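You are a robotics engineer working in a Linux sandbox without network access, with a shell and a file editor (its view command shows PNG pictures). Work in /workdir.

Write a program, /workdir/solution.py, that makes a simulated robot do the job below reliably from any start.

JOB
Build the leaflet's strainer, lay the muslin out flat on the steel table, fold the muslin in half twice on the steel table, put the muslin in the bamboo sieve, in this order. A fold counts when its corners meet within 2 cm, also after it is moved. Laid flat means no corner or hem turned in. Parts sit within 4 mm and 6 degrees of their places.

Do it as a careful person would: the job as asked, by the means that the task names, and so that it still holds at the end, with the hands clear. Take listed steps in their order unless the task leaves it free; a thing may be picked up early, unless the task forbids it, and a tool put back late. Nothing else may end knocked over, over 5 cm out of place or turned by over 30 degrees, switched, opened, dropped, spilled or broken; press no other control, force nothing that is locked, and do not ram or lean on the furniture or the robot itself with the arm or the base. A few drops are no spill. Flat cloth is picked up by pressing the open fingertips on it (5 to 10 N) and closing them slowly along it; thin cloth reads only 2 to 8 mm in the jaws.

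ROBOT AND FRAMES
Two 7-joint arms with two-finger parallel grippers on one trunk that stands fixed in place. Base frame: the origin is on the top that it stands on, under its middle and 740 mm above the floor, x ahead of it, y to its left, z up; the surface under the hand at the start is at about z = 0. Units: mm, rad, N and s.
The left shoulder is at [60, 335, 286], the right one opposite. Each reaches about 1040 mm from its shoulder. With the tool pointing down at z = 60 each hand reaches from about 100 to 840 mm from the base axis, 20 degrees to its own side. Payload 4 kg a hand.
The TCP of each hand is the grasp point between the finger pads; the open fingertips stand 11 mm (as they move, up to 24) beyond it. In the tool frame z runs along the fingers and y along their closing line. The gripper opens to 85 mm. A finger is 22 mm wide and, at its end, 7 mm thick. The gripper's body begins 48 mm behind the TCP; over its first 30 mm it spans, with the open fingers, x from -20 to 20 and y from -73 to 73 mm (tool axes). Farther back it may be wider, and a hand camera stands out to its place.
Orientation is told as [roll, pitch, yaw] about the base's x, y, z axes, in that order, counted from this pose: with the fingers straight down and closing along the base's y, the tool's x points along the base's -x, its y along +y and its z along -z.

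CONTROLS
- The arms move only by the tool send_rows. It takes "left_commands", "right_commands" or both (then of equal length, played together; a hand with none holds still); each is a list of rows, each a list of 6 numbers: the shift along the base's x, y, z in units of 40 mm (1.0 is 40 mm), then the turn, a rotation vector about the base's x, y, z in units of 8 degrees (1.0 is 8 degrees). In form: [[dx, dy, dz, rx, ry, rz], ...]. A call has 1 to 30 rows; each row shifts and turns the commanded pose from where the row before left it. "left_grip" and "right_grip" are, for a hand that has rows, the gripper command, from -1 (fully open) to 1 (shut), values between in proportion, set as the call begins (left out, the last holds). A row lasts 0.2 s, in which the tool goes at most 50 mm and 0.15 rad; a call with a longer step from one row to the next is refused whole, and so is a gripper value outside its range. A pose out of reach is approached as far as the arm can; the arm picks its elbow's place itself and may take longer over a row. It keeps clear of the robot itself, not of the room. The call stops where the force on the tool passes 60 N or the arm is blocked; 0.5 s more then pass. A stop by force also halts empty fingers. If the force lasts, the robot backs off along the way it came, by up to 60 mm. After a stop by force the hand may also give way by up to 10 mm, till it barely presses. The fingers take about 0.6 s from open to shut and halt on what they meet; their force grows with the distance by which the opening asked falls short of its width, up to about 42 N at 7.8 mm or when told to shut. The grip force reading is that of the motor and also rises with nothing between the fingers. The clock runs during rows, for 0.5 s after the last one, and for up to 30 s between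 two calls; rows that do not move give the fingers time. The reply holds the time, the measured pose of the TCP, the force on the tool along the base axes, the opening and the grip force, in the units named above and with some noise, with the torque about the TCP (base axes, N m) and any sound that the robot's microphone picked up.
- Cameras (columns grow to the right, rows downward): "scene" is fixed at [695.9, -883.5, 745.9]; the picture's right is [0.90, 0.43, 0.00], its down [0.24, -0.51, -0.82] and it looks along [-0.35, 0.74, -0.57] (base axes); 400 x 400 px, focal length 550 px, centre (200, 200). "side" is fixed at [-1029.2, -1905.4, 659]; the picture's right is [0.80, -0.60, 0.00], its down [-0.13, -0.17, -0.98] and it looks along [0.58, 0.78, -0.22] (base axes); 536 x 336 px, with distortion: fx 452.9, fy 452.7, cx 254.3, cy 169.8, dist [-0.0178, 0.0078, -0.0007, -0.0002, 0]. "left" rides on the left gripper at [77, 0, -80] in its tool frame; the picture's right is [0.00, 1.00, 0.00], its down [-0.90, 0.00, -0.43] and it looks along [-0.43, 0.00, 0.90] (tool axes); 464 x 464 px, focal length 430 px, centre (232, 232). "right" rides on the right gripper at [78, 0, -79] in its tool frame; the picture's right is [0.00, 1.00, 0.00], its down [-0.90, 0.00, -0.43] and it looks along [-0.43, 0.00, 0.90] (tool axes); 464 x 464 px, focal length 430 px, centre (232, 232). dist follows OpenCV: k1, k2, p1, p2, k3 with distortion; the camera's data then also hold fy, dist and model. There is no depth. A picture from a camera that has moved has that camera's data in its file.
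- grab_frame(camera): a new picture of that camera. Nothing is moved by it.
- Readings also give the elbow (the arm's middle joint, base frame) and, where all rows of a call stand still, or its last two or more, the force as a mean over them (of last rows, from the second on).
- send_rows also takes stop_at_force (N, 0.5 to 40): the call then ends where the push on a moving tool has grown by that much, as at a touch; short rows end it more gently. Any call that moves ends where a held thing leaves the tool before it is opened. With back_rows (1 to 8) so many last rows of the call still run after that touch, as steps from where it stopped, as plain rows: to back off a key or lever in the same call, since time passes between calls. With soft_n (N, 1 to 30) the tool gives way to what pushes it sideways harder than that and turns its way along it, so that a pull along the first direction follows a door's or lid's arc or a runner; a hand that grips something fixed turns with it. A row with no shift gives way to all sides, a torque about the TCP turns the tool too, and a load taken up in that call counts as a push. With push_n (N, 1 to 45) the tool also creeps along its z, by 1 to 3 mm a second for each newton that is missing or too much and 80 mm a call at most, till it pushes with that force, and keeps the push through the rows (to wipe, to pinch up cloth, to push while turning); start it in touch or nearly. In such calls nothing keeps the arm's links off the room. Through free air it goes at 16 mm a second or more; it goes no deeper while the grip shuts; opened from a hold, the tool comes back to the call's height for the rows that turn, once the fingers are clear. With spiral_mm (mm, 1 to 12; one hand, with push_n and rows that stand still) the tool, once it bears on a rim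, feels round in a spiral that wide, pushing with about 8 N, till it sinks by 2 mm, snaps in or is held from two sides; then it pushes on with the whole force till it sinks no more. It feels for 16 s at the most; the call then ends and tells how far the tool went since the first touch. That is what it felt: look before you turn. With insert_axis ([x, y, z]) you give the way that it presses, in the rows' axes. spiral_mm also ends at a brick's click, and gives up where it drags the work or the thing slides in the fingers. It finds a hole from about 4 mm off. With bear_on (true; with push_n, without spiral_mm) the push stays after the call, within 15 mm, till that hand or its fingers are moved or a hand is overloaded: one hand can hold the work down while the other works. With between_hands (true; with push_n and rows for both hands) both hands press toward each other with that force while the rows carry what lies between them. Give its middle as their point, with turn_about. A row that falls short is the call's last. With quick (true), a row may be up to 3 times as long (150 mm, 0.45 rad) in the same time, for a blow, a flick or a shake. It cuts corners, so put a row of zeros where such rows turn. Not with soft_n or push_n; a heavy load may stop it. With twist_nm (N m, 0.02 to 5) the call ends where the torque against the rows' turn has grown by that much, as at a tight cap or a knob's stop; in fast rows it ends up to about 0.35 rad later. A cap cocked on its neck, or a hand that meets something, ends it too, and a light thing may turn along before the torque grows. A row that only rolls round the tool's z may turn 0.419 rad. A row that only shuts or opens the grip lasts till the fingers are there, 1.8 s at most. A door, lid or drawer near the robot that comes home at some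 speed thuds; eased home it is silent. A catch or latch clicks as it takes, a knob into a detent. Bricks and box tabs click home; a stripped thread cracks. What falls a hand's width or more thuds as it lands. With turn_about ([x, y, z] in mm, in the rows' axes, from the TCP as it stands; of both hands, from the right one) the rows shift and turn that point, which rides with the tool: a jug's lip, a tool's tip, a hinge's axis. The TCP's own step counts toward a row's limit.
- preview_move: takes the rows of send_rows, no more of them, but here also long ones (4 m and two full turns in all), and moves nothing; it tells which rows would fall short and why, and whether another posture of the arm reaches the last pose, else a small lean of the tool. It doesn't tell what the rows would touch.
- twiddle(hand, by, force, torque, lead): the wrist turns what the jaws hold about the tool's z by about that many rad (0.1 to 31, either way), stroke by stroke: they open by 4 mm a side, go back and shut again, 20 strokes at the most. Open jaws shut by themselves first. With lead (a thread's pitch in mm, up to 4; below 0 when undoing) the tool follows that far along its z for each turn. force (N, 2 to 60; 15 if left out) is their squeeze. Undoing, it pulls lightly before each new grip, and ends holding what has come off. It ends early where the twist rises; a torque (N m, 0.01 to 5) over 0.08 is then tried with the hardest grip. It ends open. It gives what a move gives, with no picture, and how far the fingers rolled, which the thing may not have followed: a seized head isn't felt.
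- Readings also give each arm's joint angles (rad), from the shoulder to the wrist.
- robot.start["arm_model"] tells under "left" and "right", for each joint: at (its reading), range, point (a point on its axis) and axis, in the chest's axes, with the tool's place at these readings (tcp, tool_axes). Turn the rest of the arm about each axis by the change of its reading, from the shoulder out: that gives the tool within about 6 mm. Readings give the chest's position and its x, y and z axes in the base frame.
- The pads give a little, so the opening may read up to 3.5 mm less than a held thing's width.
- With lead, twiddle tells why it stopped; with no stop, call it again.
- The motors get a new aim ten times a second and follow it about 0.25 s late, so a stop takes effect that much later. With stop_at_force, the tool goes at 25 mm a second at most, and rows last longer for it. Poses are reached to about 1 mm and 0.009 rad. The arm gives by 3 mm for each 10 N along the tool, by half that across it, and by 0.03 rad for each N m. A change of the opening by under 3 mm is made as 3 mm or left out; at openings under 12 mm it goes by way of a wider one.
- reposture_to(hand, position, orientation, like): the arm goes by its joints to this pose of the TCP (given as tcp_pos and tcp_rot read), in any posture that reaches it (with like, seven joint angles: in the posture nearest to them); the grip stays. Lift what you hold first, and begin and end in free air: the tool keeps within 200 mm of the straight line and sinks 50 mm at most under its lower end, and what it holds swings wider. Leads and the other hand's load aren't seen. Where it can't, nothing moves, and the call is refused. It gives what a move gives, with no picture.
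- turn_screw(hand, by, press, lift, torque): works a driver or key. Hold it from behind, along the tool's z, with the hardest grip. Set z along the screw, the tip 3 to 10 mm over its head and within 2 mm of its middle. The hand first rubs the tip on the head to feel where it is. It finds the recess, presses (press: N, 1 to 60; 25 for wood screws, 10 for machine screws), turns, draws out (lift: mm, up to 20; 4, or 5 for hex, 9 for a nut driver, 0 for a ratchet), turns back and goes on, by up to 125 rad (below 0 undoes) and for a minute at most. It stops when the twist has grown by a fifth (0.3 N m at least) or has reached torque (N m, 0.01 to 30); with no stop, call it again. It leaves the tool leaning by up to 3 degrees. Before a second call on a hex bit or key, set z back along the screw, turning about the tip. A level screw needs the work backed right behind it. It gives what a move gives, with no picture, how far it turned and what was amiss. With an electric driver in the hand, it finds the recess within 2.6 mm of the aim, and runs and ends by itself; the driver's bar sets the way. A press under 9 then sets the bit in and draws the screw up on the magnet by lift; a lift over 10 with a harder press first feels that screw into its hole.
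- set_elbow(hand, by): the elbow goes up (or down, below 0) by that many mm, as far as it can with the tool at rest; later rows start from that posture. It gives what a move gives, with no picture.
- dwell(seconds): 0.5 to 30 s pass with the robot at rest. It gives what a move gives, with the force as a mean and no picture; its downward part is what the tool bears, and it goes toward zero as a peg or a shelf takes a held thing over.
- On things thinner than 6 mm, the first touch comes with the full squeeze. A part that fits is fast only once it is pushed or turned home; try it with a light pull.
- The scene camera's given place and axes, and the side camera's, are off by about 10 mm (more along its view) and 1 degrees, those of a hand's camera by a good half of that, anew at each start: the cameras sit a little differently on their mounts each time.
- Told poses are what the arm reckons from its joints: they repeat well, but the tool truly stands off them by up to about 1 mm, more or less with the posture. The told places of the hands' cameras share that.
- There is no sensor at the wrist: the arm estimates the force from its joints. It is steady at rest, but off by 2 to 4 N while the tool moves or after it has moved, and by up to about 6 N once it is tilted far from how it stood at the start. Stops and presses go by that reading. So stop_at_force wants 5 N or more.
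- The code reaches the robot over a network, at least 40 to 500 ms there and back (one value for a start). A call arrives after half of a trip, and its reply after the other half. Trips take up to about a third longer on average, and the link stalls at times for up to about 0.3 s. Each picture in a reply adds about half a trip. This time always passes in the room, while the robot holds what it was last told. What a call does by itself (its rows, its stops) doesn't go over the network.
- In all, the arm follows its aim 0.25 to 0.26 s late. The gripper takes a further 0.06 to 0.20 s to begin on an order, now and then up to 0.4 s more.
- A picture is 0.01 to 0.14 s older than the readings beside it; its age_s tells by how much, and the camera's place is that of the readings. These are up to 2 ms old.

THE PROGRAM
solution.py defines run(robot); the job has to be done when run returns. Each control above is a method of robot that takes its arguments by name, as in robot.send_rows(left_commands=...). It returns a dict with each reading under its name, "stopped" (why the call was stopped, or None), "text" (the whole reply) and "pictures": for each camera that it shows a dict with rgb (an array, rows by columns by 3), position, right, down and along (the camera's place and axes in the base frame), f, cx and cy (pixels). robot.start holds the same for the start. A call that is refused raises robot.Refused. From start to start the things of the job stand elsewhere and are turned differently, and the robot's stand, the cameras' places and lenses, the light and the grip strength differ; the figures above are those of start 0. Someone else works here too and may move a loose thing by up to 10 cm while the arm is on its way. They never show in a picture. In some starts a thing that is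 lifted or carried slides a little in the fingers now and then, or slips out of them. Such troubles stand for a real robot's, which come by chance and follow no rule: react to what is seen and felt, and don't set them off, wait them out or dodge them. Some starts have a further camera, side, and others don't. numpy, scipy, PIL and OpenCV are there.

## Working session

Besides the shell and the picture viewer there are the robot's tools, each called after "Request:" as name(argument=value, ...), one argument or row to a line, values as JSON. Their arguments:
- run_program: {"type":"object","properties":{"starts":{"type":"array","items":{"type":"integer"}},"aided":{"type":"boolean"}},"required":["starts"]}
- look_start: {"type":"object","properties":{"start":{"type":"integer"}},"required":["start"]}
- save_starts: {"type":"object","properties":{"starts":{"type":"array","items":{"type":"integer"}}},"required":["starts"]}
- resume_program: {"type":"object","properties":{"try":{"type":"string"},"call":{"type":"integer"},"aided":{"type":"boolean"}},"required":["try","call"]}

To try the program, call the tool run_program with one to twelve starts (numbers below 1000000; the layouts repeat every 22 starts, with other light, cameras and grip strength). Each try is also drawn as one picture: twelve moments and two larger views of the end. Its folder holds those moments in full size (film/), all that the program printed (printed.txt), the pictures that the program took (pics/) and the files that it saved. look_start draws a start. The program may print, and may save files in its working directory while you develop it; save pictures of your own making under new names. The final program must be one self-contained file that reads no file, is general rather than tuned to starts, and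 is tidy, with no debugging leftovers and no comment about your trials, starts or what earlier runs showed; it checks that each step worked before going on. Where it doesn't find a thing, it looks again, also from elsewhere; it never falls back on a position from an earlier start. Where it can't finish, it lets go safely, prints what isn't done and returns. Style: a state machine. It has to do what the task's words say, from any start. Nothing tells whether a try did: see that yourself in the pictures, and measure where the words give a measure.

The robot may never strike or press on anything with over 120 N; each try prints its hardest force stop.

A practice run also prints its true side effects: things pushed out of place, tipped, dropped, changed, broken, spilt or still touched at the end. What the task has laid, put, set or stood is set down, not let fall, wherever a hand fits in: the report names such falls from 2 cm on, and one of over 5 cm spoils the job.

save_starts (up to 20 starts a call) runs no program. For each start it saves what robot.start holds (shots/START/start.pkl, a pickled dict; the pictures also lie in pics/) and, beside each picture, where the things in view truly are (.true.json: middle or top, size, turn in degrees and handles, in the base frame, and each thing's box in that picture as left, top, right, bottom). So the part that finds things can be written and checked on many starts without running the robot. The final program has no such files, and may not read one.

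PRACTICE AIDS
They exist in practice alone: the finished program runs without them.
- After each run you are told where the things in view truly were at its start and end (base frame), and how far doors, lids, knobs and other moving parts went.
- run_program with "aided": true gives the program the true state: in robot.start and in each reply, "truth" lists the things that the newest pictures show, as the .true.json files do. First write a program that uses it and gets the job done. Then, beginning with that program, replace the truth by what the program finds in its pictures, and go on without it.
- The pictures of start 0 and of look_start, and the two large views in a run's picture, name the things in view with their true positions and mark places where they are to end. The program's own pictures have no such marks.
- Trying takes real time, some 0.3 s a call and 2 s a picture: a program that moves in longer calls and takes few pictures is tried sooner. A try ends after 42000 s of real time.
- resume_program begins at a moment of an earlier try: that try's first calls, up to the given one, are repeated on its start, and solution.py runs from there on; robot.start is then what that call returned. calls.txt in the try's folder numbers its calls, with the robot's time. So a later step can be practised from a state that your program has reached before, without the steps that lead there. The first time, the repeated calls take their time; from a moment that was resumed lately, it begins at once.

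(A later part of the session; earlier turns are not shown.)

```bash
cd /workdir && sed -n 1,420p src/65_muslin.py
```

```text
# ---------------------------------------------------------------- the muslin

# The least cover, the deepest dent and the greatest shortfall of flat cloth that has been smoothed so many times.
# Corners that only curl up look a little blunt, and creases draw it in, however often it is stroked.
NEATNESS = ((0.915, 12.5, 16), (0.915, 14, 21), (0.905, 16, 26), (0.895, 16, 26), (0.895, 16, 26), (0.885, 17, 30))


class OutOfReach(Setback):
    """The muslin lies where the hands cannot work on it."""


class Muslin:
    """Spreads, folds and carries the muslin."""

    def __init__(self, arms, room):
        self.arms, self.room = arms, room
        self.lanes = lanes_in(room)
        self.place, self.outline = min(self.lanes)[2], None
        self.folds = 0
        self.facing = 0.0                       # the heading of the side that was last held
        self.loose = 4                          # where the folded muslin's corners lie, in eighths of a turn from there
        self.flaws = []                         # how rumpled it was before each smoothing since it was last put down
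        self.tried, self.hoped = [], 0.0        # where it was last held, and the cover that should have come of it
        self.presses = self.short_bites = 0     # how often the folded corners were pressed, and one of them was missed
        self.smoothings = self.shifts = self.misses = 0

    # ---- looking

    def glance(self, place):
        """A view from each hand, looking back towards the robot, where the steel mirrors least."""
        place = np.clip(place, (230, -90), (420, 170))
        return self.arms.look_from({
            hand: self.arms.viewpoint(hand, at_height(place + [-15, 50 * SIDE[hand]], 0), 560,
                                      [180 + 35 * SIDE[hand]], (20, 28)) for hand in HANDS})

    def look(self):
        """Finds the outline, and looks from elsewhere for as long as that shows more of it."""
        views, place, unseen = [], self.place, np.inf
        for elsewhere in ((330, -60), (330, 260), (200, 60), None):
            views += self.glance(place)
            self.outline, place = find_cloth(views, self.room), elsewhere
            if self.outline is not None:
                if not 12 <= len(self.outline.hidden) < unseen - 8:
                    break
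                place, unseen = self.outline.hidden.mean(axis=0), len(self.outline.hidden)
        if self.outline is None:
            raise Setback("the muslin is not in view on the table")
        self.place = self.outline.middle
        a, b, c, d = self.outline.corners if self.cover > 0.8 else self.outline.box
        self.facing += wrap(heading(b + c - a - d) + 90 - self.facing, 180 if self.folds == 1 else 90)
        note('LOOK', len(views), round(self.outline.area / HEM ** 2, 2), self.outline.sides, self.outline.dents, self.place, true('muslin'))

    def check_edges(self, hands, places):
        """Makes sure, from close by, that the muslin's edges still run through these places."""
        views = [self.arms.look(hand) for hand in hands]
        for place in places:
            outward = unit(place - self.place)
            found = [hem_beyond(view, place + aside * across(outward), outward, 28) for view in views for aside in (-45, 0, 45)]
            note('hems', found)
            if not any(beyond is not None and abs(beyond) < 9 for beyond in found) and not self.misses:
                self.misses += 1
                raise Setback("the muslin's edge is not where it was")

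    def towards(self, eighths):
        return direction(self.facing + 45 * eighths)

    @property
    def stack(self):
        return STACKS[self.folds]

    @property
    def cover(self):
        """The area that it covers, as a share of what it should."""
        return self.outline.area / np.prod(self.stack.size)

    @property
    def flaw(self):
        return np.maximum([*self.outline.dents - 8, *shortfall(self.outline) - 10], 0).sum()

    def is_in_shape(self):
        """Whether it lacks no more than smoothing."""
        if self.cover < 0.8 or self.outline.area < 0.88 * self.outline.size.prod():
            return False
        return (self.outline.sides < np.tile(self.stack.size, 2) + 18 + 30 * bool(self.folds)).all()

    @property
    def excess(self):
        """By how much each side is too long. Corners that do not meet add half their distance to the sides between them."""
        ends = self.outline.extremes
        return length(np.roll(ends, -1, axis=0) - ends) - np.tile(self.stack.size, 2)

    @property
    def fanning(self):
        """How far one corner is drawn out, as it is by layers that fan out there."""
        pairs = self.excess + np.roll(self.excess, 1)
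        return (pairs - np.roll(pairs, 2) / 2).max()

    def is_folded_evenly(self):
        excess = self.excess
        note('EXCESS', excess)
        if self.folds == 1:
            return self.is_in_shape() and excess[1::2].max() < 7.5 and excess.max() < 14
        return (self.is_in_shape() and excess.max() < 12.5 and self.fanning < 14
                and self.outline.dents.max() < 19 and self.short_bites < 2)

    def corner_gap(self):
        """How far apart the folded muslin's corners are. In a low view across it, those that stand up seem to lie farther out."""
        corner = self.loose_corner
        outward = unit(corner - self.place)
        self.arms.park("right")
        view = self.arms.look_at("left", at_height(corner - 20 * outward, 0), 360, heading(outward) + np.array([0, 25]), [58])
        eye = view.camera()[0]
        edges = sharp_edges(view, Grid(tuple(corner - 60), (corner[0] + 60, min(corner[1] + 60, self.room.left_edge - 8)), 1.0))
        real = ((self.outline.points - eye[:2]) @ outward).max()
        seeming = np.max((edges - eye[:2]) @ outward - 3.5, initial=real)
        note('RISE', eye[2] * (1 - real / seeming), len(edges), np.hypot(eye[2] * (1 - real / seeming), 6 + 0.7 * self.fanning))
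        return np.hypot(eye[2] * (1 - real / seeming), 6 + 0.7 * self.fanning)

    @property
    def loose_corner(self):
        return max(self.outline.extremes, key=self.towards(self.loose).dot)

    def is_neat(self):
        """Whether no corner or hem is turned in."""
        cover, dent, short = NEATNESS[min(self.smoothings, len(NEATNESS) - 1)]
        return self.cover > cover and self.outline.dents.max() <= dent and shortfall(self.outline).max() <= short

    def yields_to_smoothing(self):
        return len(self.flaws) < 2 or len(self.flaws) < 5 and self.flaw < self.flaws[-1] - 6

    def yields_to_pressing(self):
        return self.folds == 2 and self.presses < 3 and self.short_bites < 2 and self.is_in_shape()

    def look_into(self, sieve):
        """Tells whether there is cloth in the sieve, and keeps its outline."""
        self.arms.park("left")
        self.outline = find_cloth_in(sieve, self.arms.look_at("right", sieve.pose[:3], 370, [270], [0]))
        note('END', self.outline and (self.cover, self.excess), true('muslin'))
        return self.outline is not None

    def lies_folded_in(self, sieve):
        reach = np.abs(to_local(sieve.pose, at_height(self.outline.points, sieve.pose[2]))).max()
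        return self.folds == 2 and reach < 106 and 0.75 < self.cover < 1.15 and self.excess.max() < 15

    # ---- handling

    def follow(self, course, step=30, **options):
        touched = self.arms.move({hand: [poses[hand] for poses in course] for hand in course[0]}, step=step, **options)
        if not touched:
            self.arms.check_arrival(course[-1], 18)
        return touched

    def carry(self, course, first, last, step):
        """Follows part of a course. If a hand has lost the cloth, takes it back to where the course began."""
        arms = self.arms
        try:
            self.follow(course[first:last], step)
            if min(map(arms.opening, course[0])) < 0.4:
                raise Slipped("the muslin is not between the fingers")
        except Setback:
            reached = np.argmin([sum(length(p - arms.pose(hand)) for hand, p in poses.items()) for poses in course[:last]])
            back = course[reached:0:-1] + [raised(course[0], 5)]
            self.follow(back, step, despite_slips=True)
            self.let_go(course[0])
            self.misses += 1
            raise

    def hover(self, poses, opening):
        self.arms.travel(raised(poses, 85), opening)

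    def pinch(self, poses, gathered=None):
        """Presses the open fingertips on the cloth, gathers it between the hands if asked to, and closes them along it."""
        arms = self.arms
        arms.move({hand: placed(p, pose(z=self.stack.skim + 3.5)) for hand, p in poses.items()}, step=20, rest=2)
        note('off', [fingertips(arms.pose(h)) - fingertips(p) for h, p in poses.items()])
        arms.shift(poses, (0, 0, 0), rest=7, push_n=9)
        note('off', [fingertips(arms.pose(h)) - fingertips(p) for h, p in poses.items()])
        if gathered and length(span_of(gathered) - span_of(poses)) > 8:
            arms.move({hand: arms.pose(hand) + gathered[hand] - poses[hand] for hand in HANDS}, step=8, push_n=9)
        arms.grip(poses, 0, push_n=9)
        note('pinched', [arms.opening(h) for h in poses], [fingertips(arms.pose(h)) - fingertips(p) for h, p in poses.items()])

    def clamp(self, course):
        """Takes the corners that jut over the table's edge between the level fingers, in the first pose of a course.

        The fingers first draw outward, nearly shut, so that a corner that droops is not doubled under.
        """
        arms, ((hand, p),) = self.arms, course[0].items()
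        beside, deep = (placed(p, pose(z=back)) for back in (40, -10))
        arms.travel({hand: beside + pose(z=130)}, 74)
        arms.move({hand: beside - pose(z=11)}, step=25, rest=2)
        arms.move({hand: deep - pose(z=11)}, step=8, stop_at_force=9)
        arms.shift([hand], (0, 0, 11), rest=0)
        arms.grip([hand], 16)
        arms.move({hand: p}, step=4)
        arms.grip([hand], 0, rest=1)
        note('pinched', [arms.opening(hand)], arms.force(hand))
        snap(arms, 'c', course[0])
        if arms.opening(hand) < FOUR_LAYERS:
            arms.grip([hand], 30, rest=1)
            arms.move({hand: [beside, beside + pose(z=200)]}, step=25)
            self.short_bites += 1
            raise Setback("the fingers have not taken all four corners")

    def let_go(self, poses, by=(0, 0, 20), opening=PINCH_OPENING):
        """Opens the fingers, draws them out of the cloth by this shift, and lifts them."""
        self.arms.grip(poses, opening)
        self.arms.shift(poses, by, step=8, rest=0)
        self.arms.shift(poses, (0, 0, 70), step=25, rest=0)
        self.flaws = []

    def slide(self, options, opening=WIDE_OPEN):
        """Slides the muslin under spread fingertips through the easiest of these paths, each given after its cost."""
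        best, plan = 4.0, None
        for extra, path in options:
            cost, course = plan_line(self.room, [[p] for p in path], IN_A_SLIDE, best - extra, ONE_HANDED)
            if course:
                best, plan = cost + extra, course
        note('SLIDE', best, plan)
        if plan is None:
            raise OutOfReach("the muslin cannot be slid that way")
        (hand,) = plan[0]
        self.arms.drag(hand, [poses[hand] + pose(z=2.5 * self.folds - 10.5) for poses in plan], opening)
        change = plan[-1][hand] - plan[0][hand]
        self.place, self.facing = self.place + change[:2], self.facing + change[YAW]

    def shift(self):
        """Draws it to a lane that suits the way it lies, or else a little way aside; a single layer by its leading edge."""
        yaw, rim = heading(self.outline.box[1] - self.outline.box[0]), self.outline.points
        home = min(lane for lane in self.lanes if abs(wrap(lane[1] - yaw, 90)) <= 8 or not self.is_in_shape())[2] - self.place
        ways = [home] * (not self.misses) + [home + 45 * direction(270 + 135 * (self.shifts + k)) for k in range(8)]
        way = max(ways, key=lambda way: min(25, length(way), self.room.distances(at_height(rim + way, 5)).min(),
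                                            self.room.left_edge - (rim + way)[:, 1].max() - 15))
        self.shifts, self.misses = self.shifts + 1, self.misses + 1
        lead = rim[(unit(rim - self.place) @ way).argmax()] - 35 * unit(way)
        starts = [(share, pose(*lead + share * (self.place - lead), 0, heading(way) + 90)) for share in (0, 0.5, 1)]
        self.slide(((abs(share - bool(self.folds)) + abs(turn) / 90, [start + pose(yaw=turn), start + pose(*way, 0, turn)])
                    for share, start in starts for turn in (0, 45, -45, 90)), WIDE_OPEN if self.is_in_shape() else 24)

    def slide_along(self, path):
        self.slide((turn / 300, [p + pose(yaw=turn) for p in path]) for turn in (0, 90))

    def turn(self):
        """Slides it round till its crease faces the robot."""
        self.slide_along(slide_to_hands(self.room, self.outline, self.towards(6)))

    # ---- smoothing

    def plan_stroke(self, end, outward, run, holds):
        best, plan, start = 2.0, None, end - run * outward
        run *= (self.room.distances(at_height(between(start, end, 30), 10)) > 28).cumprod().mean()
        for rank, place in enumerate(holds or holds_for(self.outline.corners, start, outward)):
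            for turn, (stroker, holder), yaw in itertools.product((90, 270, 0, 180), (HANDS, HANDS[::-1]),
                                                                  (heading(start - place), 180, 120, 240)):
                hold, first = unwound(holder, pose(*place, 0, yaw)), unwound(stroker, pose(*start, 0, heading(outward) + turn))
                extra = 0.15 * rank + 0.4 * (turn % 180 == 0)
                if extra < best:
                    stations = [{holder: hold, stroker: first + pose(*ahead * outward)} for ahead in (0, run)]
                    cost, course = plan_course(self.room, stations, best - extra, IN_A_STROKE)
                    if course:
                        best, plan = cost + extra - 0.05, (stroker, holder, course)
        return plan

    def stroke(self, end, outward, run, holds=(), sink=0.0):
        """Holds the cloth down with one hand and brushes outward just over it with the other. Tells whether they could reach."""
        arms, plan = self.arms, self.plan_stroke(end, outward, run, holds)
        if plan is None:
            note('UNREACHED', end, outward)
            return False
        stroker, holder, (first, last) = plan
        arms.travel({hand: p + pose(z=60) for hand, p in first.items()}, 0)
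        arms.move({hand: p + pose(z=self.stack.skim) for hand, p in first.items()}, step=20)
        arms.shift([holder], (0, 0, 0), rest=3, push_n=12, bear_on=True)
        arms.move({stroker: [poses[stroker] + pose(z=self.stack.skim - sink) for poses in (first, last)]},
                  step=5, stop_at_force=9 + 4 * sink)
        note('stroke', arms.readings['stopped'], stroker, first[stroker], arms.pose(stroker) - last[stroker], arms.force(stroker), arms.force(holder))
        arms.shift(HANDS, (0, 0, 60), step=20, grips=dict.fromkeys(HANDS, 14))
        return True

    def smooth(self):
        """Strokes out what is turned in, by turns along the hems and along the diagonals."""
        note('PASS', len(self.flaws))
        self.flaws.append(self.flaw)
        reached = [self.stroke(*stroke) for stroke in strokes_for(self.outline, len(self.flaws) % 2 == 0)]
        if reached and not any(reached):
            self.flaws.pop()
            raise OutOfReach("a corner of the muslin is out of reach")
        self.smoothings += 1

    def press(self):
        """Strokes the folded muslin from its last crease along its open hems, which lays the corners down on each other."""
        corner, crease = self.loose_corner, max(self.outline.extremes, key=self.towards(3 * self.loose).dot)
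        way, inward = unit(corner - crease), unit(self.place - (corner + crease) / 2)
        holds = [crease + 22 * way + inset * inward for inset in (25, 50)]
        if not self.stroke(corner + 5 * way + 25 * inward, way, 67, holds, sink=3):
            raise OutOfReach("the muslin's corners are out of reach")
        self.presses += 1

    def square(self, depth, width):
        """Nudges the folded muslin's layers together from both sides of its loose corner, as one squares a pack of cards."""
        arms, rim, outward = self.arms, self.outline.points, unit(self.loose_corner - self.place)
        front = (rim @ outward).max()
        sides = rim[rim @ outward > front - depth] @ across(outward)
        place = (front - depth + 11) * outward + (sides.min() + sides.max()) / 2 * across(outward)
        course = plan_line(self.room, [[pose(*place, 0, heading(outward) + 90)]], IN_A_SLIDE, holds=ONE_HANDED)[1]
        note('SQUARE', depth, width, np.ptp(sides), course)
        if course is None:
            raise OutOfReach("the muslin's corners are out of reach")
        (hand,) = course[0]
        arms.park(OTHER[hand])
        self.hover(course[0], min(np.ptp(sides) + 12, WIDE_OPEN))
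        arms.move(raised(course[0], 2), step=20, rest=2)
        arms.shift([hand], (0, 0, 0), rest=7, push_n=5)
        arms.grip([hand], width, push_n=5, rest=2)
        snap(arms, 'q', course[0])
        note('in', true('muslin'))
        self.let_go(course[0], opening=np.ptp(sides))

    # ---- laying out

    def grasps(self):
        """Ways to take hold of what may be the ends of a hem, the likeliest first."""
        outline = self.outline

        def cost(pair):
            tried = sum(length(tip.place - place) < 60 for tip in pair for place in self.tried)
            return hem_cost(outline, *pair) + tried * (0.3 + 0.3 * self.misses + 1.2 * (self.cover < self.hoped))

        if self.is_in_shape():
            order = sorted(range(4), key=lambda k: -outline.corners[[k - 1, k]].sum(axis=0) @ self.towards(0))
            return [grasp_hem(np.linspace(*outline.corners[[k - 1, k]], 150)) for k in order]
        pairs = sorted((pair for pair in itertools.permutations(outline.tips, 2) if length(pair[0].place - pair[1].place) > 130), key=cost)
        note('PAIR', [round(cost(pair), 2) for pair in pairs[:3]])
        return [grasp_hem(outline.stretch(a, b)) if self.cover > V['edge'] and max(a.angle, b.angle) < 125 and min(a.angle, b.angle) > 60
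                else grasp_tips(a, b, 16 + 5 * (self.misses % 3)) for a, b in pairs[:10]]

    def plan_laying(self, grasp, flipped):
        """The easiest way to lift the muslin and lay it in a lane, with the same or the other face up.

        Gives the course up, the course down, and the lane's middle and heading.
        """
        ends = [place.copy() for place in grasp.places[::1 if flipped else -1]]
        start, splay, way = edge_pose(*ends), 180 - grasp.splay if flipped else grasp.splay, (ends[0] - ends[1])[:2]
        span = min(length(way), HEM - 58)
        gathered = [end - pose(*side * unit(way) * (length(way) - span) / 2) for end, side in zip(ends, (1, -1))]
        lifting = [ends, gathered, [end + pose(z=60) for end in gathered]]
        holds = [hold for hold in TWO_HANDED if plan_line(self.room, lifting[:1], grasp.leeway, 2, [hold])[1]]
        for end, side in zip(itertools.chain(*lifting), itertools.cycle((1, -1))):
            end[YAW] = start[YAW] + side * splay + wrap(end[YAW] - start[YAW] - side * splay)
        best, plan = max(0, min(self.lanes)[0]) + 3, None
        for extra, angle, middle, path in sorted((cost + abs(wrap(lane[0] - start[YAW])) / 300, *lane) for cost, *lane in self.lanes):
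            if extra + 0.25 > best:
                break
            *over, lane = trailing(start, middle, angle, path[:1])
            lines = lifting + [line(p, span, splay) for p in (*over, lane)]
            down = trailing(lane, middle, angle, path)[1:]
            cost, course = plan_line(self.room, lines + [line(p, grasp.span, splay) for p in down], grasp.leeway, min(2, best - extra), holds)
            if course:
                best, plan = cost + extra, (course[:-len(path)], course[-len(path):], middle, angle)
        return plan

    def lay_out(self):
        """Lifts the muslin by what may be a hem, draws that taut and lays it out.

        One that is in shape already is flipped, so that corners tucked under it come to lie on top.
        """
        arms, in_shape = self.arms, self.is_in_shape()
        for grasp in self.grasps():
            plan = self.plan_laying(grasp, in_shape or self.cover < 0.5 or V['flip'])
            if plan:
                break
        else:
            raise OutOfReach("no hem of the muslin is within reach")
        up, down, middle, angle = plan
        note('GRASP', grasp.splay, in_shape, 'quick' * (len(down) < 5), angle, middle)
        self.tried, self.hoped = [fingertips(p) for p in up[0].values()], 0.0
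        self.hover(up[0], STACKS[0].opening)
        self.pinch(up[0], up[1])
        self.carry(up[1:], 1, 2, 30)
        self.follow(up[3:], 40, despite_slips=True)
        if grasp.span > length(span_of(up[-1])) + 8:
            taut = self.follow(down[:1], 3, stop_at_force=7, despite_slips=True)
            down = [widened(poses, length(span_of({hand: arms.pose(hand) for hand in HANDS})) - 6 * taut) for poses in down]
            if taut:
                down = plan_course(self.room, [{hand: tip_of(p) for hand, p in poses.items()} for poses in down])[1]
        note('stretch', grasp.span, length(span_of(down[0])), [arms.opening(h) for h in HANDS])
        down = [widened(poses, length(span_of(poses)) - 2) for poses in down[1:]]
        self.follow(down, despite_slips=True)
        self.tried, self.hoped = [fingertips(p) for p in down[-1].values()], self.cover + 0.1
        self.place, self.facing, self.misses = middle, angle, 0
        self.let_go(down[-1], (*14 * direction(angle), 30), 24)

    # ---- folding and stowing

    def plan_fold(self):
        """The easiest way to lift the muslin by a line across its middle and lay it in a lane, doubled.

        Gives the course, that line's ends, and the lane's middle and heading.
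        """
        options = [(abs(wrap(270 - edge_pose(*ends)[YAW])) / 400 + abs(x - 400) / 500, ends, np.array([x, self.room.left_edge - 125]), 270)
                   for ends in creases_of(self.outline, self.folds) for x in range(310, 431, 30)]
        retry, best, plan = (0, 3, -3, 1.5, -1.5)[self.misses % 5], 4.0, None
        for extra, ends, middle, angle in sorted(options, key=lambda option: option[0]):
            if extra + 0.2 > best:
                break
            start, half = placed(edge_pose(*ends), pose(retry)), length(ends[0] - ends[1]) / 2
            lines = [[placed(p, pose(ahead, side * (half - inset - (p is not start)), roll=-side * lean))
                      for side, (ahead, inset, lean) in zip((1, -1), self.stack.pinches)]
                     for p in (start, start + pose(z=40), *trailing(start, middle, angle, DRAPING))]
            cost, course = plan_line(self.room, lines, IN_A_FOLD, min(2.5, best - extra))
            if course:
                best, plan = cost + extra, (course, ends, middle, angle)
        note('FOLD', self.folds, best, plan and ([p[3:] for p in plan[0][0].values()], [p[3:] for p in plan[0][-1].values()], plan[1:]))
        return plan

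    def fold(self):
        """Lifts the muslin by its middle, so that its halves come to hang edge on edge, and trails them onto the table.
```

```bash
cd /workdir && sed -n 421,900p src/65_muslin.py
```

```text
        Fingers that stay far apart are propped on a ridge and do not hold the inner layer: they spread it out again.
        """
        plan = self.plan_fold()
        if plan is None:
            raise OutOfReach("the muslin's middle is out of reach")
        course, ends, middle, angle = plan
        self.hover(course[0], self.stack.opening)
        self.check_edges(HANDS, ends)
        self.pinch(course[0])
        if max(map(self.arms.opening, HANDS)) > PROPPED and self.misses < 2 + 3 * self.folds:
            self.arms.grip(HANDS, self.stack.opening, push_n=9)
            self.arms.shift(HANDS, (0, 0, 70), step=25)
            self.misses += 1
            note('PROPPED')
            return
        snap(self.arms, 'p', course[0])
        self.carry(course, 1, 3, 20)
        snap(self.arms, 'u', course[2])
        self.carry(course, 3, -3, 30)
        snap(self.arms, 'h', course[-4])
        self.follow(course[-3:], 17, despite_slips=True)
        snap(self.arms, 'l', course[-1])
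        self.loose = 4 - self.folds * int(np.sign((ends[0] - ends[1]) @ self.towards(4)))
        self.place, self.facing, self.folds = middle, angle, self.folds + 1
        self.misses = self.presses = self.short_bites = 0
        self.let_go(course[-1], (*20 * direction(angle), 24), 20)
        snap(self.arms, 'r', course[-1])

    def trail_from(self, room, starts, opening):
        """Lifts the muslin with one hand, in the easiest of these poses, and trails it onto the table."""
        best, plan = np.inf, None
        for (extra, angle, middle, _), start in itertools.product(sorted(self.lanes), starts):
            if extra < best:
                path = [start, start + pose(z=60)] + trailing(start, middle, angle, UNFURLING)
                cost, course = plan_line(room, [[p] for p in path], AT_A_TIP, min(2, best - extra), ONE_HANDED)
                if course:
                    best, plan = cost + extra - 0.1, (course, middle, angle)
        note('UNFOLD', best, plan and (plan[0][0], plan[1:]))
        if plan is None:
            raise OutOfReach("the muslin cannot be lifted from where it lies")
        course, self.place, angle = plan
        self.arms.travel({"right": ASIDE} if "left" in course[0] else {"left": PARKED["left"]})
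        self.hover(course[0], opening)
        self.pinch(course[0])
        self.carry(course, 1, 2, 30)
        self.folds, self.smoothings, self.tried, self.hoped = 0, 1, [], 0.0
        self.follow(course[2:], 40, despite_slips=True)
        self.let_go(course[-1], (*14 * direction(angle), 30), 24)

    def unfold(self):
        """Lifts the top layer alone by its corner till the folds fall open."""
        outward = unit(self.towards(self.loose) + self.towards(2) * (self.folds == 1))
        start = pose(*max(self.outline.extremes, key=outward.dot) - 48 * outward, 0, heading(outward))
        self.trail_from(self.room, [start, start + pose(yaw=180)], 30)

    def retrieve(self, sieve):
        """Takes the muslin out of the sieve again."""
        places = to_base(sieve.pose, at_height(Grid((-55, -55), (56, 56), 10).points.reshape(-1, 2), 4))
        place = max(places, key=lambda place: cv2.pointPolygonTest(self.outline.points, place[:2].tolist(), True))
        self.folds = 0
        self.trail_from(self.room.without(BATTEN, SIEVE), [pose(*place, yaw) for yaw in (0, 90)], 45)

    def stow(self, sieve):
        """Takes all four corners of the folded muslin at the table's edge, and trails it into the sieve."""
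        corner = self.loose_corner
        path = slide_to_edge(self.room, self.outline, corner)
        course = plan_stowing(self.room, to_base(path[-1], to_local(path[0], at_height(corner, 0))), sieve.pose)
        note('STOW', course and [c['left'][3:] for c in course[:1] + course[-5:]])
        if course is None:
            raise OutOfReach("the folded muslin is out of reach")
        self.slide_along(path)
        self.look()
        note('slid', self.place - path[-1][:2])
        if length(self.place + [0, OVERHANG / 5] - path[-1][:2]) > 16:
            raise Setback("the muslin has not come to the table's edge")
        self.arms.travel({"right": ASIDE})
        self.clamp(course)
        self.carry(course, 1, 3, 20)
        self.carry(course, 3, -4, 30)
        snap(self.arms, 'o', course[0])
        self.follow(course[-4:], 15, despite_slips=True)
        self.let_go(course[0], 40 * axes_of(course[-1]["left"])[:, 2], 16)
```

```bash
cd /workdir && cat src/50_strainer.py
```

```text
# ---------------------------------------------------------------- the strainer

# Where the leaflet puts the parts, in the pan's frame.
SEATS = {BATTEN: (pose(0, -55, 66), pose(0, 55, 66)), SIEVE: (pose(0, 0, 83),)}
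GRIPPED_WIDTH = {"batten": (12, 22), "sieve": (4.5, 11)}
BATTEN_LIES = ((BATTEN, 0), (BATTEN_OVERTURNED, 0), (BATTEN_ON_ITS_SIDE, 0), (BATTEN_ON_ITS_SIDE, 180), (BATTEN_ASLANT, 0))
PART_OPENING = 32
TOPPLING_LEAN = 46
# Views of the table (x, y, yaw, tilt), for the left and the right camera together.
LOOKOUTS = (((510, 290, 150, 0), (400, -280, 240, 10)), ((240, 270, 150, 25), (330, -20, 270, 10)))
MORE_LOOKOUTS = (((560, 200, 210, 0), (200, -250, 210, 30)), ((220, 60, 180, 25), (530, -400, 180, 0)))


def lookout(x, y, yaw, tilt):
    return eye_pose((x, y, 0), 540, yaw, tilt)


def holds_of(shape):
    """The ways to grip a part, as the hand's pose in its frame."""
    for flip, pitch in itertools.product((0, 180), (0, 10, -10, 20, -20, 28, -28)):
        tips = 24 * np.cos(np.radians(pitch)) + 11 * abs(np.sin(np.radians(pitch)))
        if shape is BATTEN:
            yield from (pose(x, 0, tips + 3, flip, pitch) for x in (0, 20, -20, 40, -40, 70, -70))
        else:
            yield from (pose(*103.5 * direction(wall), tips + 11, wall + 90 + flip, pitch) for wall in range(0, 360, 90))


def balls_of(thing, holder):
    """Balls along a part's lower edges, in the frame of the hand that holds it."""
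    x, y, _ = thing.shape.size / 2 - 8
    points = [(a, b, 12) for a in np.linspace(-x, x, 7) for b in np.linspace(-y, y, int(y / 30) + 2)]
    return np.column_stack([to_local(holder, to_base(thing.pose, points)), np.full(len(points), 12)])


class Strainer:
    """Finds the pan, the battens and the sieve, and puts them together."""

    def __init__(self, arms, room):
        self.arms, self.room = arms, room
        self.pan = self.leaflet = None
        self.parts = {BATTEN: [], SIEVE: []}
        self.tolerance = 3.0

    def sweep(self, lookouts):
        return [view for pair in lookouts
                for view in self.arms.look_from({hand: lookout(*where) for hand, where in zip(HANDS, pair)})]

    def survey(self):
        """Learns how the cameras sit, from the pan and the sieve, and where the leaflet and the table's edges are."""
        arms = self.arms
        for hand, where in zip(HANDS, LOOKOUTS[0]):
            arms.mounts[hand][:] = 0
            arms.reposture(hand, lookout(*where))
        views = self.sweep(LOOKOUTS)
        marks = candidates(SIEVE, views, count=1) + candidates(PAN, views, count=1)
        if len(marks) < 2:
            raise Setback("the pan or the sieve is not in view")
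        for turn, distance in ((-80, 340), (0, 440), (80, 340)):
            views += arms.look_from({
                hand: arms.viewpoint(hand, at_height(mark.pose, mark.shape.size[2]), distance,
                                     180 + SIDE[hand] * turn + np.arange(-30, 31, 15), (0, 12, 25, 35))
                for hand, mark in zip(HANDS, marks)})
        fit(marks, views, (26, 20, 14, 7, 4, 3), MOUNT_PLAY)
        if min(mark.match for mark in marks) < 0.7:
            raise Setback("the pictures of the pan and the sieve do not agree")
        self.pan = marks[1]
        arms.casts = {hand: np.median([view.cast for view in views if view.hand == hand], axis=0) for hand in HANDS}
        self.leaflet = find_leaflet(views) or find_leaflet(views + self.sweep(MORE_LOOKOUTS))
        if self.leaflet is None:
            raise Setback("the leaflet is not in view")
        table = find_table(views, self.leaflet)
        if table is None:
            raise Setback("the steel table is not in view")
        self.room.wall, self.room.right_edge, self.room.left_edge = table
        self.room.things = [self.leaflet, self.pan]

    def inspect_pan(self):
        """Measures the pan and whatever lies on it."""
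        self.arms.park("left")
        top = at_height(self.pan.pose, 75)
        views = [self.arms.look_at("right", top - [0, 45, 0], 370, [270], [tilt]) for tilt in (0, 52)]
        for view in views:
            view.mount = view.mount.copy()
        for shape in (SIEVE, BATTEN):
            found = find(shape, views, SEATS[shape][0][2], ANYHOW)
            self.parts[shape] = [part for part in found if part.pose[2] > 40 and length(part.pose[:2] - top[:2]) < 110]
            if self.parts[SIEVE]:
                break
        pan, uppermost = Thing(PAN, self.pan.pose.copy()), self.parts[SIEVE] or self.parts[BATTEN]
        fit([pan], [view.without(uppermost) for view in views], (9, 5, 3), AIM_PLAY)
        for part in uppermost:
            fit([part], views, (6, 4, 3))
        note('panfit', pan.pose, pan.seen, pan.match)
        if pan.match < 0.55 or length(pan.pose - self.pan.pose) > 12:
            self.pan = (candidates(PAN, self.sweep(LOOKOUTS), count=1) or [self.pan])[0]
            raise Setback("the pan is not where it was")
        self.pan = pan
        self.update_room()

    def find_loose_parts(self):
        """Looks over the table for the parts that are not on the pan and, where none lies flat, for one that leans on something."""
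        views, loose = [], {}
        for lookouts in (LOOKOUTS, MORE_LOOKOUTS):
            for view in self.sweep(lookouts):
                for solid in (self.leaflet.solids(8)[0], self.pan.solids(18)[0]):
                    view.hide(solid)
                views.append(view)
            loose = {shape: find(shape, views)[:len(seats) - len(self.parts[shape])] for shape, seats in SEATS.items()}
            if all(len(self.parts[shape] + loose[shape]) == len(seats) for shape, seats in SEATS.items()):
                break
        for shape, seats in SEATS.items():
            if len(self.parts[shape]) < len(seats):
                self.parts[shape] += loose[shape] or find(shape, views, 10, LEANING + pose(roll=20 * (shape is SIEVE)))[:1]
        self.update_room()

    def update_room(self):
        self.room.things = [self.leaflet, self.pan] + self.parts[BATTEN] + self.parts[SIEVE]

    def sits(self, part, seat):
        off = part.pose - placed(self.pan.pose, seat)
        return length(off[:2]) < self.tolerance and abs(off[2]) < 3.5 and abs(wrap(off[3], part.shape.period)) < 3

    def free_seats(self, shape):
        return [seat for seat in SEATS[shape] if not any(self.sits(part, seat) for part in self.parts[shape])]

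    def plan(self, part, seat, hands=HANDS):
        """The easiest way to bring the part to its seat: the cost, the hand, its hold and the seat, turned to suit."""
        def cost(hand, p, ignore):
            tight = max(0, 8 - self.room.clearance(hand_balls(p, PART_OPENING), ignore))
            return max(strain(hand, p), strain(hand, p + pose(z=max(40, 140 - p[2])))) ** 3 + tight / 8

        plans = []
        for hand, hold in itertools.product(hands, holds_of(part.shape)):
            pick = unwound(hand, placed(part.pose, hold))
            awkward = cost(hand, pick, [part]) + abs(hold[4]) / 200 + abs(hold[0]) / 150 * (part.shape is BATTEN)
            for turned in (seat - pose(yaw=hold[3]), seat - pose(yaw=hold[3] + 180)):
                put = unwound(hand, placed(placed(self.pan.pose, turned), hold))
                plans.append((awkward + cost(hand, put, [part, self.pan] + self.parts[BATTEN]) + abs(put[3] - pick[3]) / 900,
                              hand, hold, turned))
        return min(plans, key=lambda plan: plan[0])

    def add(self, shape):
        """Puts one more part of this shape in its place."""
        self.find_loose_parts()
        seats = self.free_seats(shape)
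        parts = [part for part in self.parts[shape] if not any(self.sits(part, seat) for seat in SEATS[shape])]
        if not parts:
            raise Setback(f"no loose {shape.name} is in view")
        pairings = [[(part, self.plan(part, seat)) for part, seat in zip(parts, order)] for order in itertools.permutations(seats)]
        pairing = min(pairings, key=lambda pairs: sum(plan[0] for _, plan in pairs))
        part, (_, hand, hold, seat) = min(pairing, key=lambda pair: pair[0].pose[0] - 10 * pair[0].pose[2])
        self.arms.park(OTHER[hand])
        self.examine(hand, part)
        if part.shape is not shape or shape is BATTEN and 3 < part.pose[2] < 60:
            return self.tip_over(part)
        if shape is BATTEN and self.room.clearance(hand_balls(placed(part.pose, hold), PART_OPENING), [part, self.pan]) < 1:
            return self.drag_clear(hand, part)
        grasp = self.pick(hand, part, hold)
        try:
            self.seat(hand, part, grasp, seat)
        except Slipped:
            raise
        except Setback:
            self.put_back(hand, part, grasp)
            raise

    def examine(self, hand, part):
        """Measures a part from close by and, for a batten, tells from aside which way up it lies."""
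        lies = BATTEN_LIES if part.shape is BATTEN else [(part.shape, 0)]
        guesses, matches = [Thing(shape, part.pose + pose(yaw=turn)) for shape, turn in lies], 0
        views = [self.arms.look_at(hand, part.pose[:3], 330, part.pose[YAW] + np.array([60, 90, 120, 240, 270, 300]), tilts)
                 for tilts in [(45, 35)] * (part.shape is BATTEN) + [(0, 12, 25)]]
        for chosen in (views[:1], views[-1:], views, views[-1:]):
            for guess in guesses:
                fit([guess], chosen)
            matches += len(chosen) * np.array([guess.match for guess in guesses])
        note('examine', matches * 100, true('batten'))
        best = guesses[matches.argmax()]
        part.shape, part.pose = best.shape, best.pose
        if best.match < 0.5:
            raise Setback(f"the {part.shape.name} is not where it was")

    def drag_clear(self, hand, batten):
        """Slides a batten away from what lies too close beside it for the fingers."""
        side = max((1, -1), key=lambda side: self.room.distances(to_base(batten.pose, [[0, 30 * side, 12]]), [batten])[0])
        presses = [unwound(hand, holding(placed(placed(batten.pose, pose(z=17, roll=-15 * side)), pose(yaw=flip))))
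                   for flip in (0, 180)]
        press = min(presses, key=lambda p: strain(hand, p))
        self.arms.drag(hand, [press, press + pose(*30 * side * across(direction(batten.pose[YAW])))], 0)

    def plan_tipping(self, batten):
        """The easiest way to stand a batten on its edge in a free place: the hand, its hold and its leaning pose."""
        room, (_, bar, (_, top)) = self.room, batten.shape.boxes[0]
        edge, footprint = pose(0, -batten.shape.size[1] / 2), between(np.array([-150, -12, 12]), [135, -12, 12], 19)
        places = Grid((room.wall - 380, room.left_edge - 310), (room.wall - 50, room.left_edge - 50), 40).points
        plans, lean = [], TOPPLING_LEAN * (batten.shape is not BATTEN)
        for place, yaw in itertools.product(places.reshape(-1, 2), range(0, 360, 30)):
            points = to_base(pose(*place, 0, yaw), footprint)
            if min(room.distances(points, [batten]).min(), room.left_edge - points[:, 1].max()) > 40:
                for hand, flip in itertools.product(HANDS, (0, 180)):
                    hold = pose(0, np.mean(bar), top + 15, flip)
                    grasp = unwound(hand, placed(batten.pose, hold))
                    leaning = unwound(hand, placed(pose(*place, 0, yaw, 0, lean), seen_from(edge, hold)))
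                    cost = awkwardness(room, {hand: leaning}, [batten]) + strain(hand, grasp) ** 4
                    plans.append((cost + length(leaning - grasp) / 900, hand, hold, leaning))
        if not plans:
            raise Setback("there is no room for setting a batten upright")
        note('tip over', min(plans, key=lambda plan: plan[0]))
        return min(plans, key=lambda plan: plan[0])[1:]

    def tip_over(self, batten):
        """Lays a batten in a free place. One that is not upright is leant past its balance there, and topples by a quarter turn."""
        arms, (hand, hold, leaning) = self.arms, self.plan_tipping(batten)
        arms.park(OTHER[hand])
        grasp = self.pick(hand, batten, hold)
        self.carry(hand, batten, grasp, leaning + pose(z=110))
        arms.move({hand: leaning + pose(z=12)}, step=25)
        arms.move({hand: leaning}, step=3, stop_at_force=8)
        arms.grip([hand], arms.opening(hand) + 7, rest=1)
        arms.move({hand: [placed(arms.pose(hand), pose(z=back)) for back in (5, 10, 15, 20)]})
        arms.shift([hand], (0, 0, 100), step=25)

    def pick(self, hand, part, hold):
        arms = self.arms
        grasp = unwound(hand, placed(part.pose, hold))
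        arms.travel({hand: grasp + pose(z=75)}, PART_OPENING)
        close_up = Thing(part.shape, part.pose.copy(), pose(4, 4, 0.01, 2, 0.01, 0.01))
        fit([close_up], [arms.look(hand)], (6, 4, 3))
        note('close up', close_up.seen, close_up.match)
        if close_up.match < 0.4 or length(close_up.pose - part.pose) > 10:
            raise Setback(f"the {part.shape.name} is not where it was")
        arms.move({hand: grasp + pose(z=40)}, rest=0)
        if arms.move({hand: grasp}, step=5, stop_at_force=12):
            raise Setback(f"the fingers met something above the {part.shape.name}")
        arms.grip([hand], 0, rest=1)
        self.check_grip(hand, part)
        return grasp

    def check_grip(self, hand, part):
        low, high = GRIPPED_WIDTH[part.shape.name]
        if not low < self.arms.opening(hand) < high:
            raise Slipped(f"the {part.shape.name} is not between the fingers")

    def carry(self, hand, part, grasp, goal):
        arms = self.arms
        up = arms.pose(hand)
        up[2] = max(goal[2], up[2] + 30)
        arms.move({hand: up}, step=35)
        arms.move(arms.route({hand: goal}, load=balls_of(part, grasp), ignore=[part]), step=35, rest=2)
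        self.check_grip(hand, part)
        arms.check_arrival({hand: goal})

    def measure_held(self, hand, part, grasp):
        """Looks with the other camera where the held part and the pan under it are."""
        arms, watcher = self.arms, OTHER[hand]
        expected = placed(arms.pose(hand), seen_from(grasp, part.pose))
        view = arms.look_at(watcher, at_height(expected, 110), 420, [180 + 90 * SIDE[watcher]], [45])
        arms.park(watcher)
        along = direction(arms.pose(hand)[3])
        slides = [(other.pose - expected)[:2] @ along for other in candidates(part.shape, [view], expected[2])]
        play = pose(*(0.1 + 20 * np.abs(along)), 3, 0.05, 5, 5 if part.shape is SIEVE else 0.01)
        guesses = [Thing(part.shape, expected + pose(*slide * along), play)
                   for slide in [0] + slides if abs(slide) < 110]
        for guess in guesses:
            fit([guess], [view], (16, 10, 5, 3))
        held = max(guesses, key=lambda guess: guess.match)
        for solid in held.solids():
            view.hide(solid)
        pan = Thing(PAN, self.pan.pose.copy(), pose(3, 4, 0.01, 0.05, 0.01, 0.01))
        fit([pan], [view], (6, 4, 3))
        pan.pose[1:] = self.pan.pose[1:]
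        note('held', [(g.pose, round(g.match, 2)) for g in guesses], 'expected', expected, 'pan', pan.pose[:2], pan.match, true('sieve'))
        if pan.match < 0.35 or held.match < 0.45:
            raise Setback(f"the pan or the held {part.shape.name} is not where it was")
        return held, pan

    def seat(self, hand, part, grasp, seat):
        """Lowers the part into its seat, and feels for the notches if it stops short of them."""
        arms = self.arms
        hover = placed(placed(self.pan.pose, seat), seen_from(part.pose, grasp)) + pose(z=50)
        self.carry(hand, part, grasp, unwound(hand, hover))
        held, pan = self.measure_held(hand, part, grasp)
        goal = placed(placed(pan.pose, seat), seen_from(held.pose, arms.pose(hand)))
        goal[3] = arms.pose(hand)[3] + wrap(goal[3] - arms.pose(hand)[3])
        for above in (22, 14):
            arms.move({hand: goal + pose(z=above)}, step=15)
        arms.check_arrival({hand: goal + pose(z=above)})
        touched = arms.move({hand: goal - pose(z=2)}, step=3, stop_at_force=8)
        note('touched', hand, goal, touched, arms.pose(hand) - goal, arms.force(hand), true('sieve'))
        if part.shape is BATTEN and arms.pose(hand)[2] > goal[2] + 3:
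            arms.shift([hand], (0, 0, 0), push_n=8, spiral_mm=4, insert_axis=[0, 0, -1])
            note('spiral', arms.pose(hand) - goal, true('sieve'))
        self.let_go(hand)

    def put_back(self, hand, part, grasp):
        self.arms.park(OTHER[hand])
        self.carry(hand, part, grasp, grasp + pose(z=110))
        self.arms.move({hand: grasp + pose(z=20)})
        self.arms.move({hand: grasp}, step=4, stop_at_force=9)
        self.let_go(hand)

    def let_go(self, hand):
        self.arms.grip([hand], PART_OPENING, rest=1)
        self.arms.shift([hand], (0, 0, 70), step=25)
```

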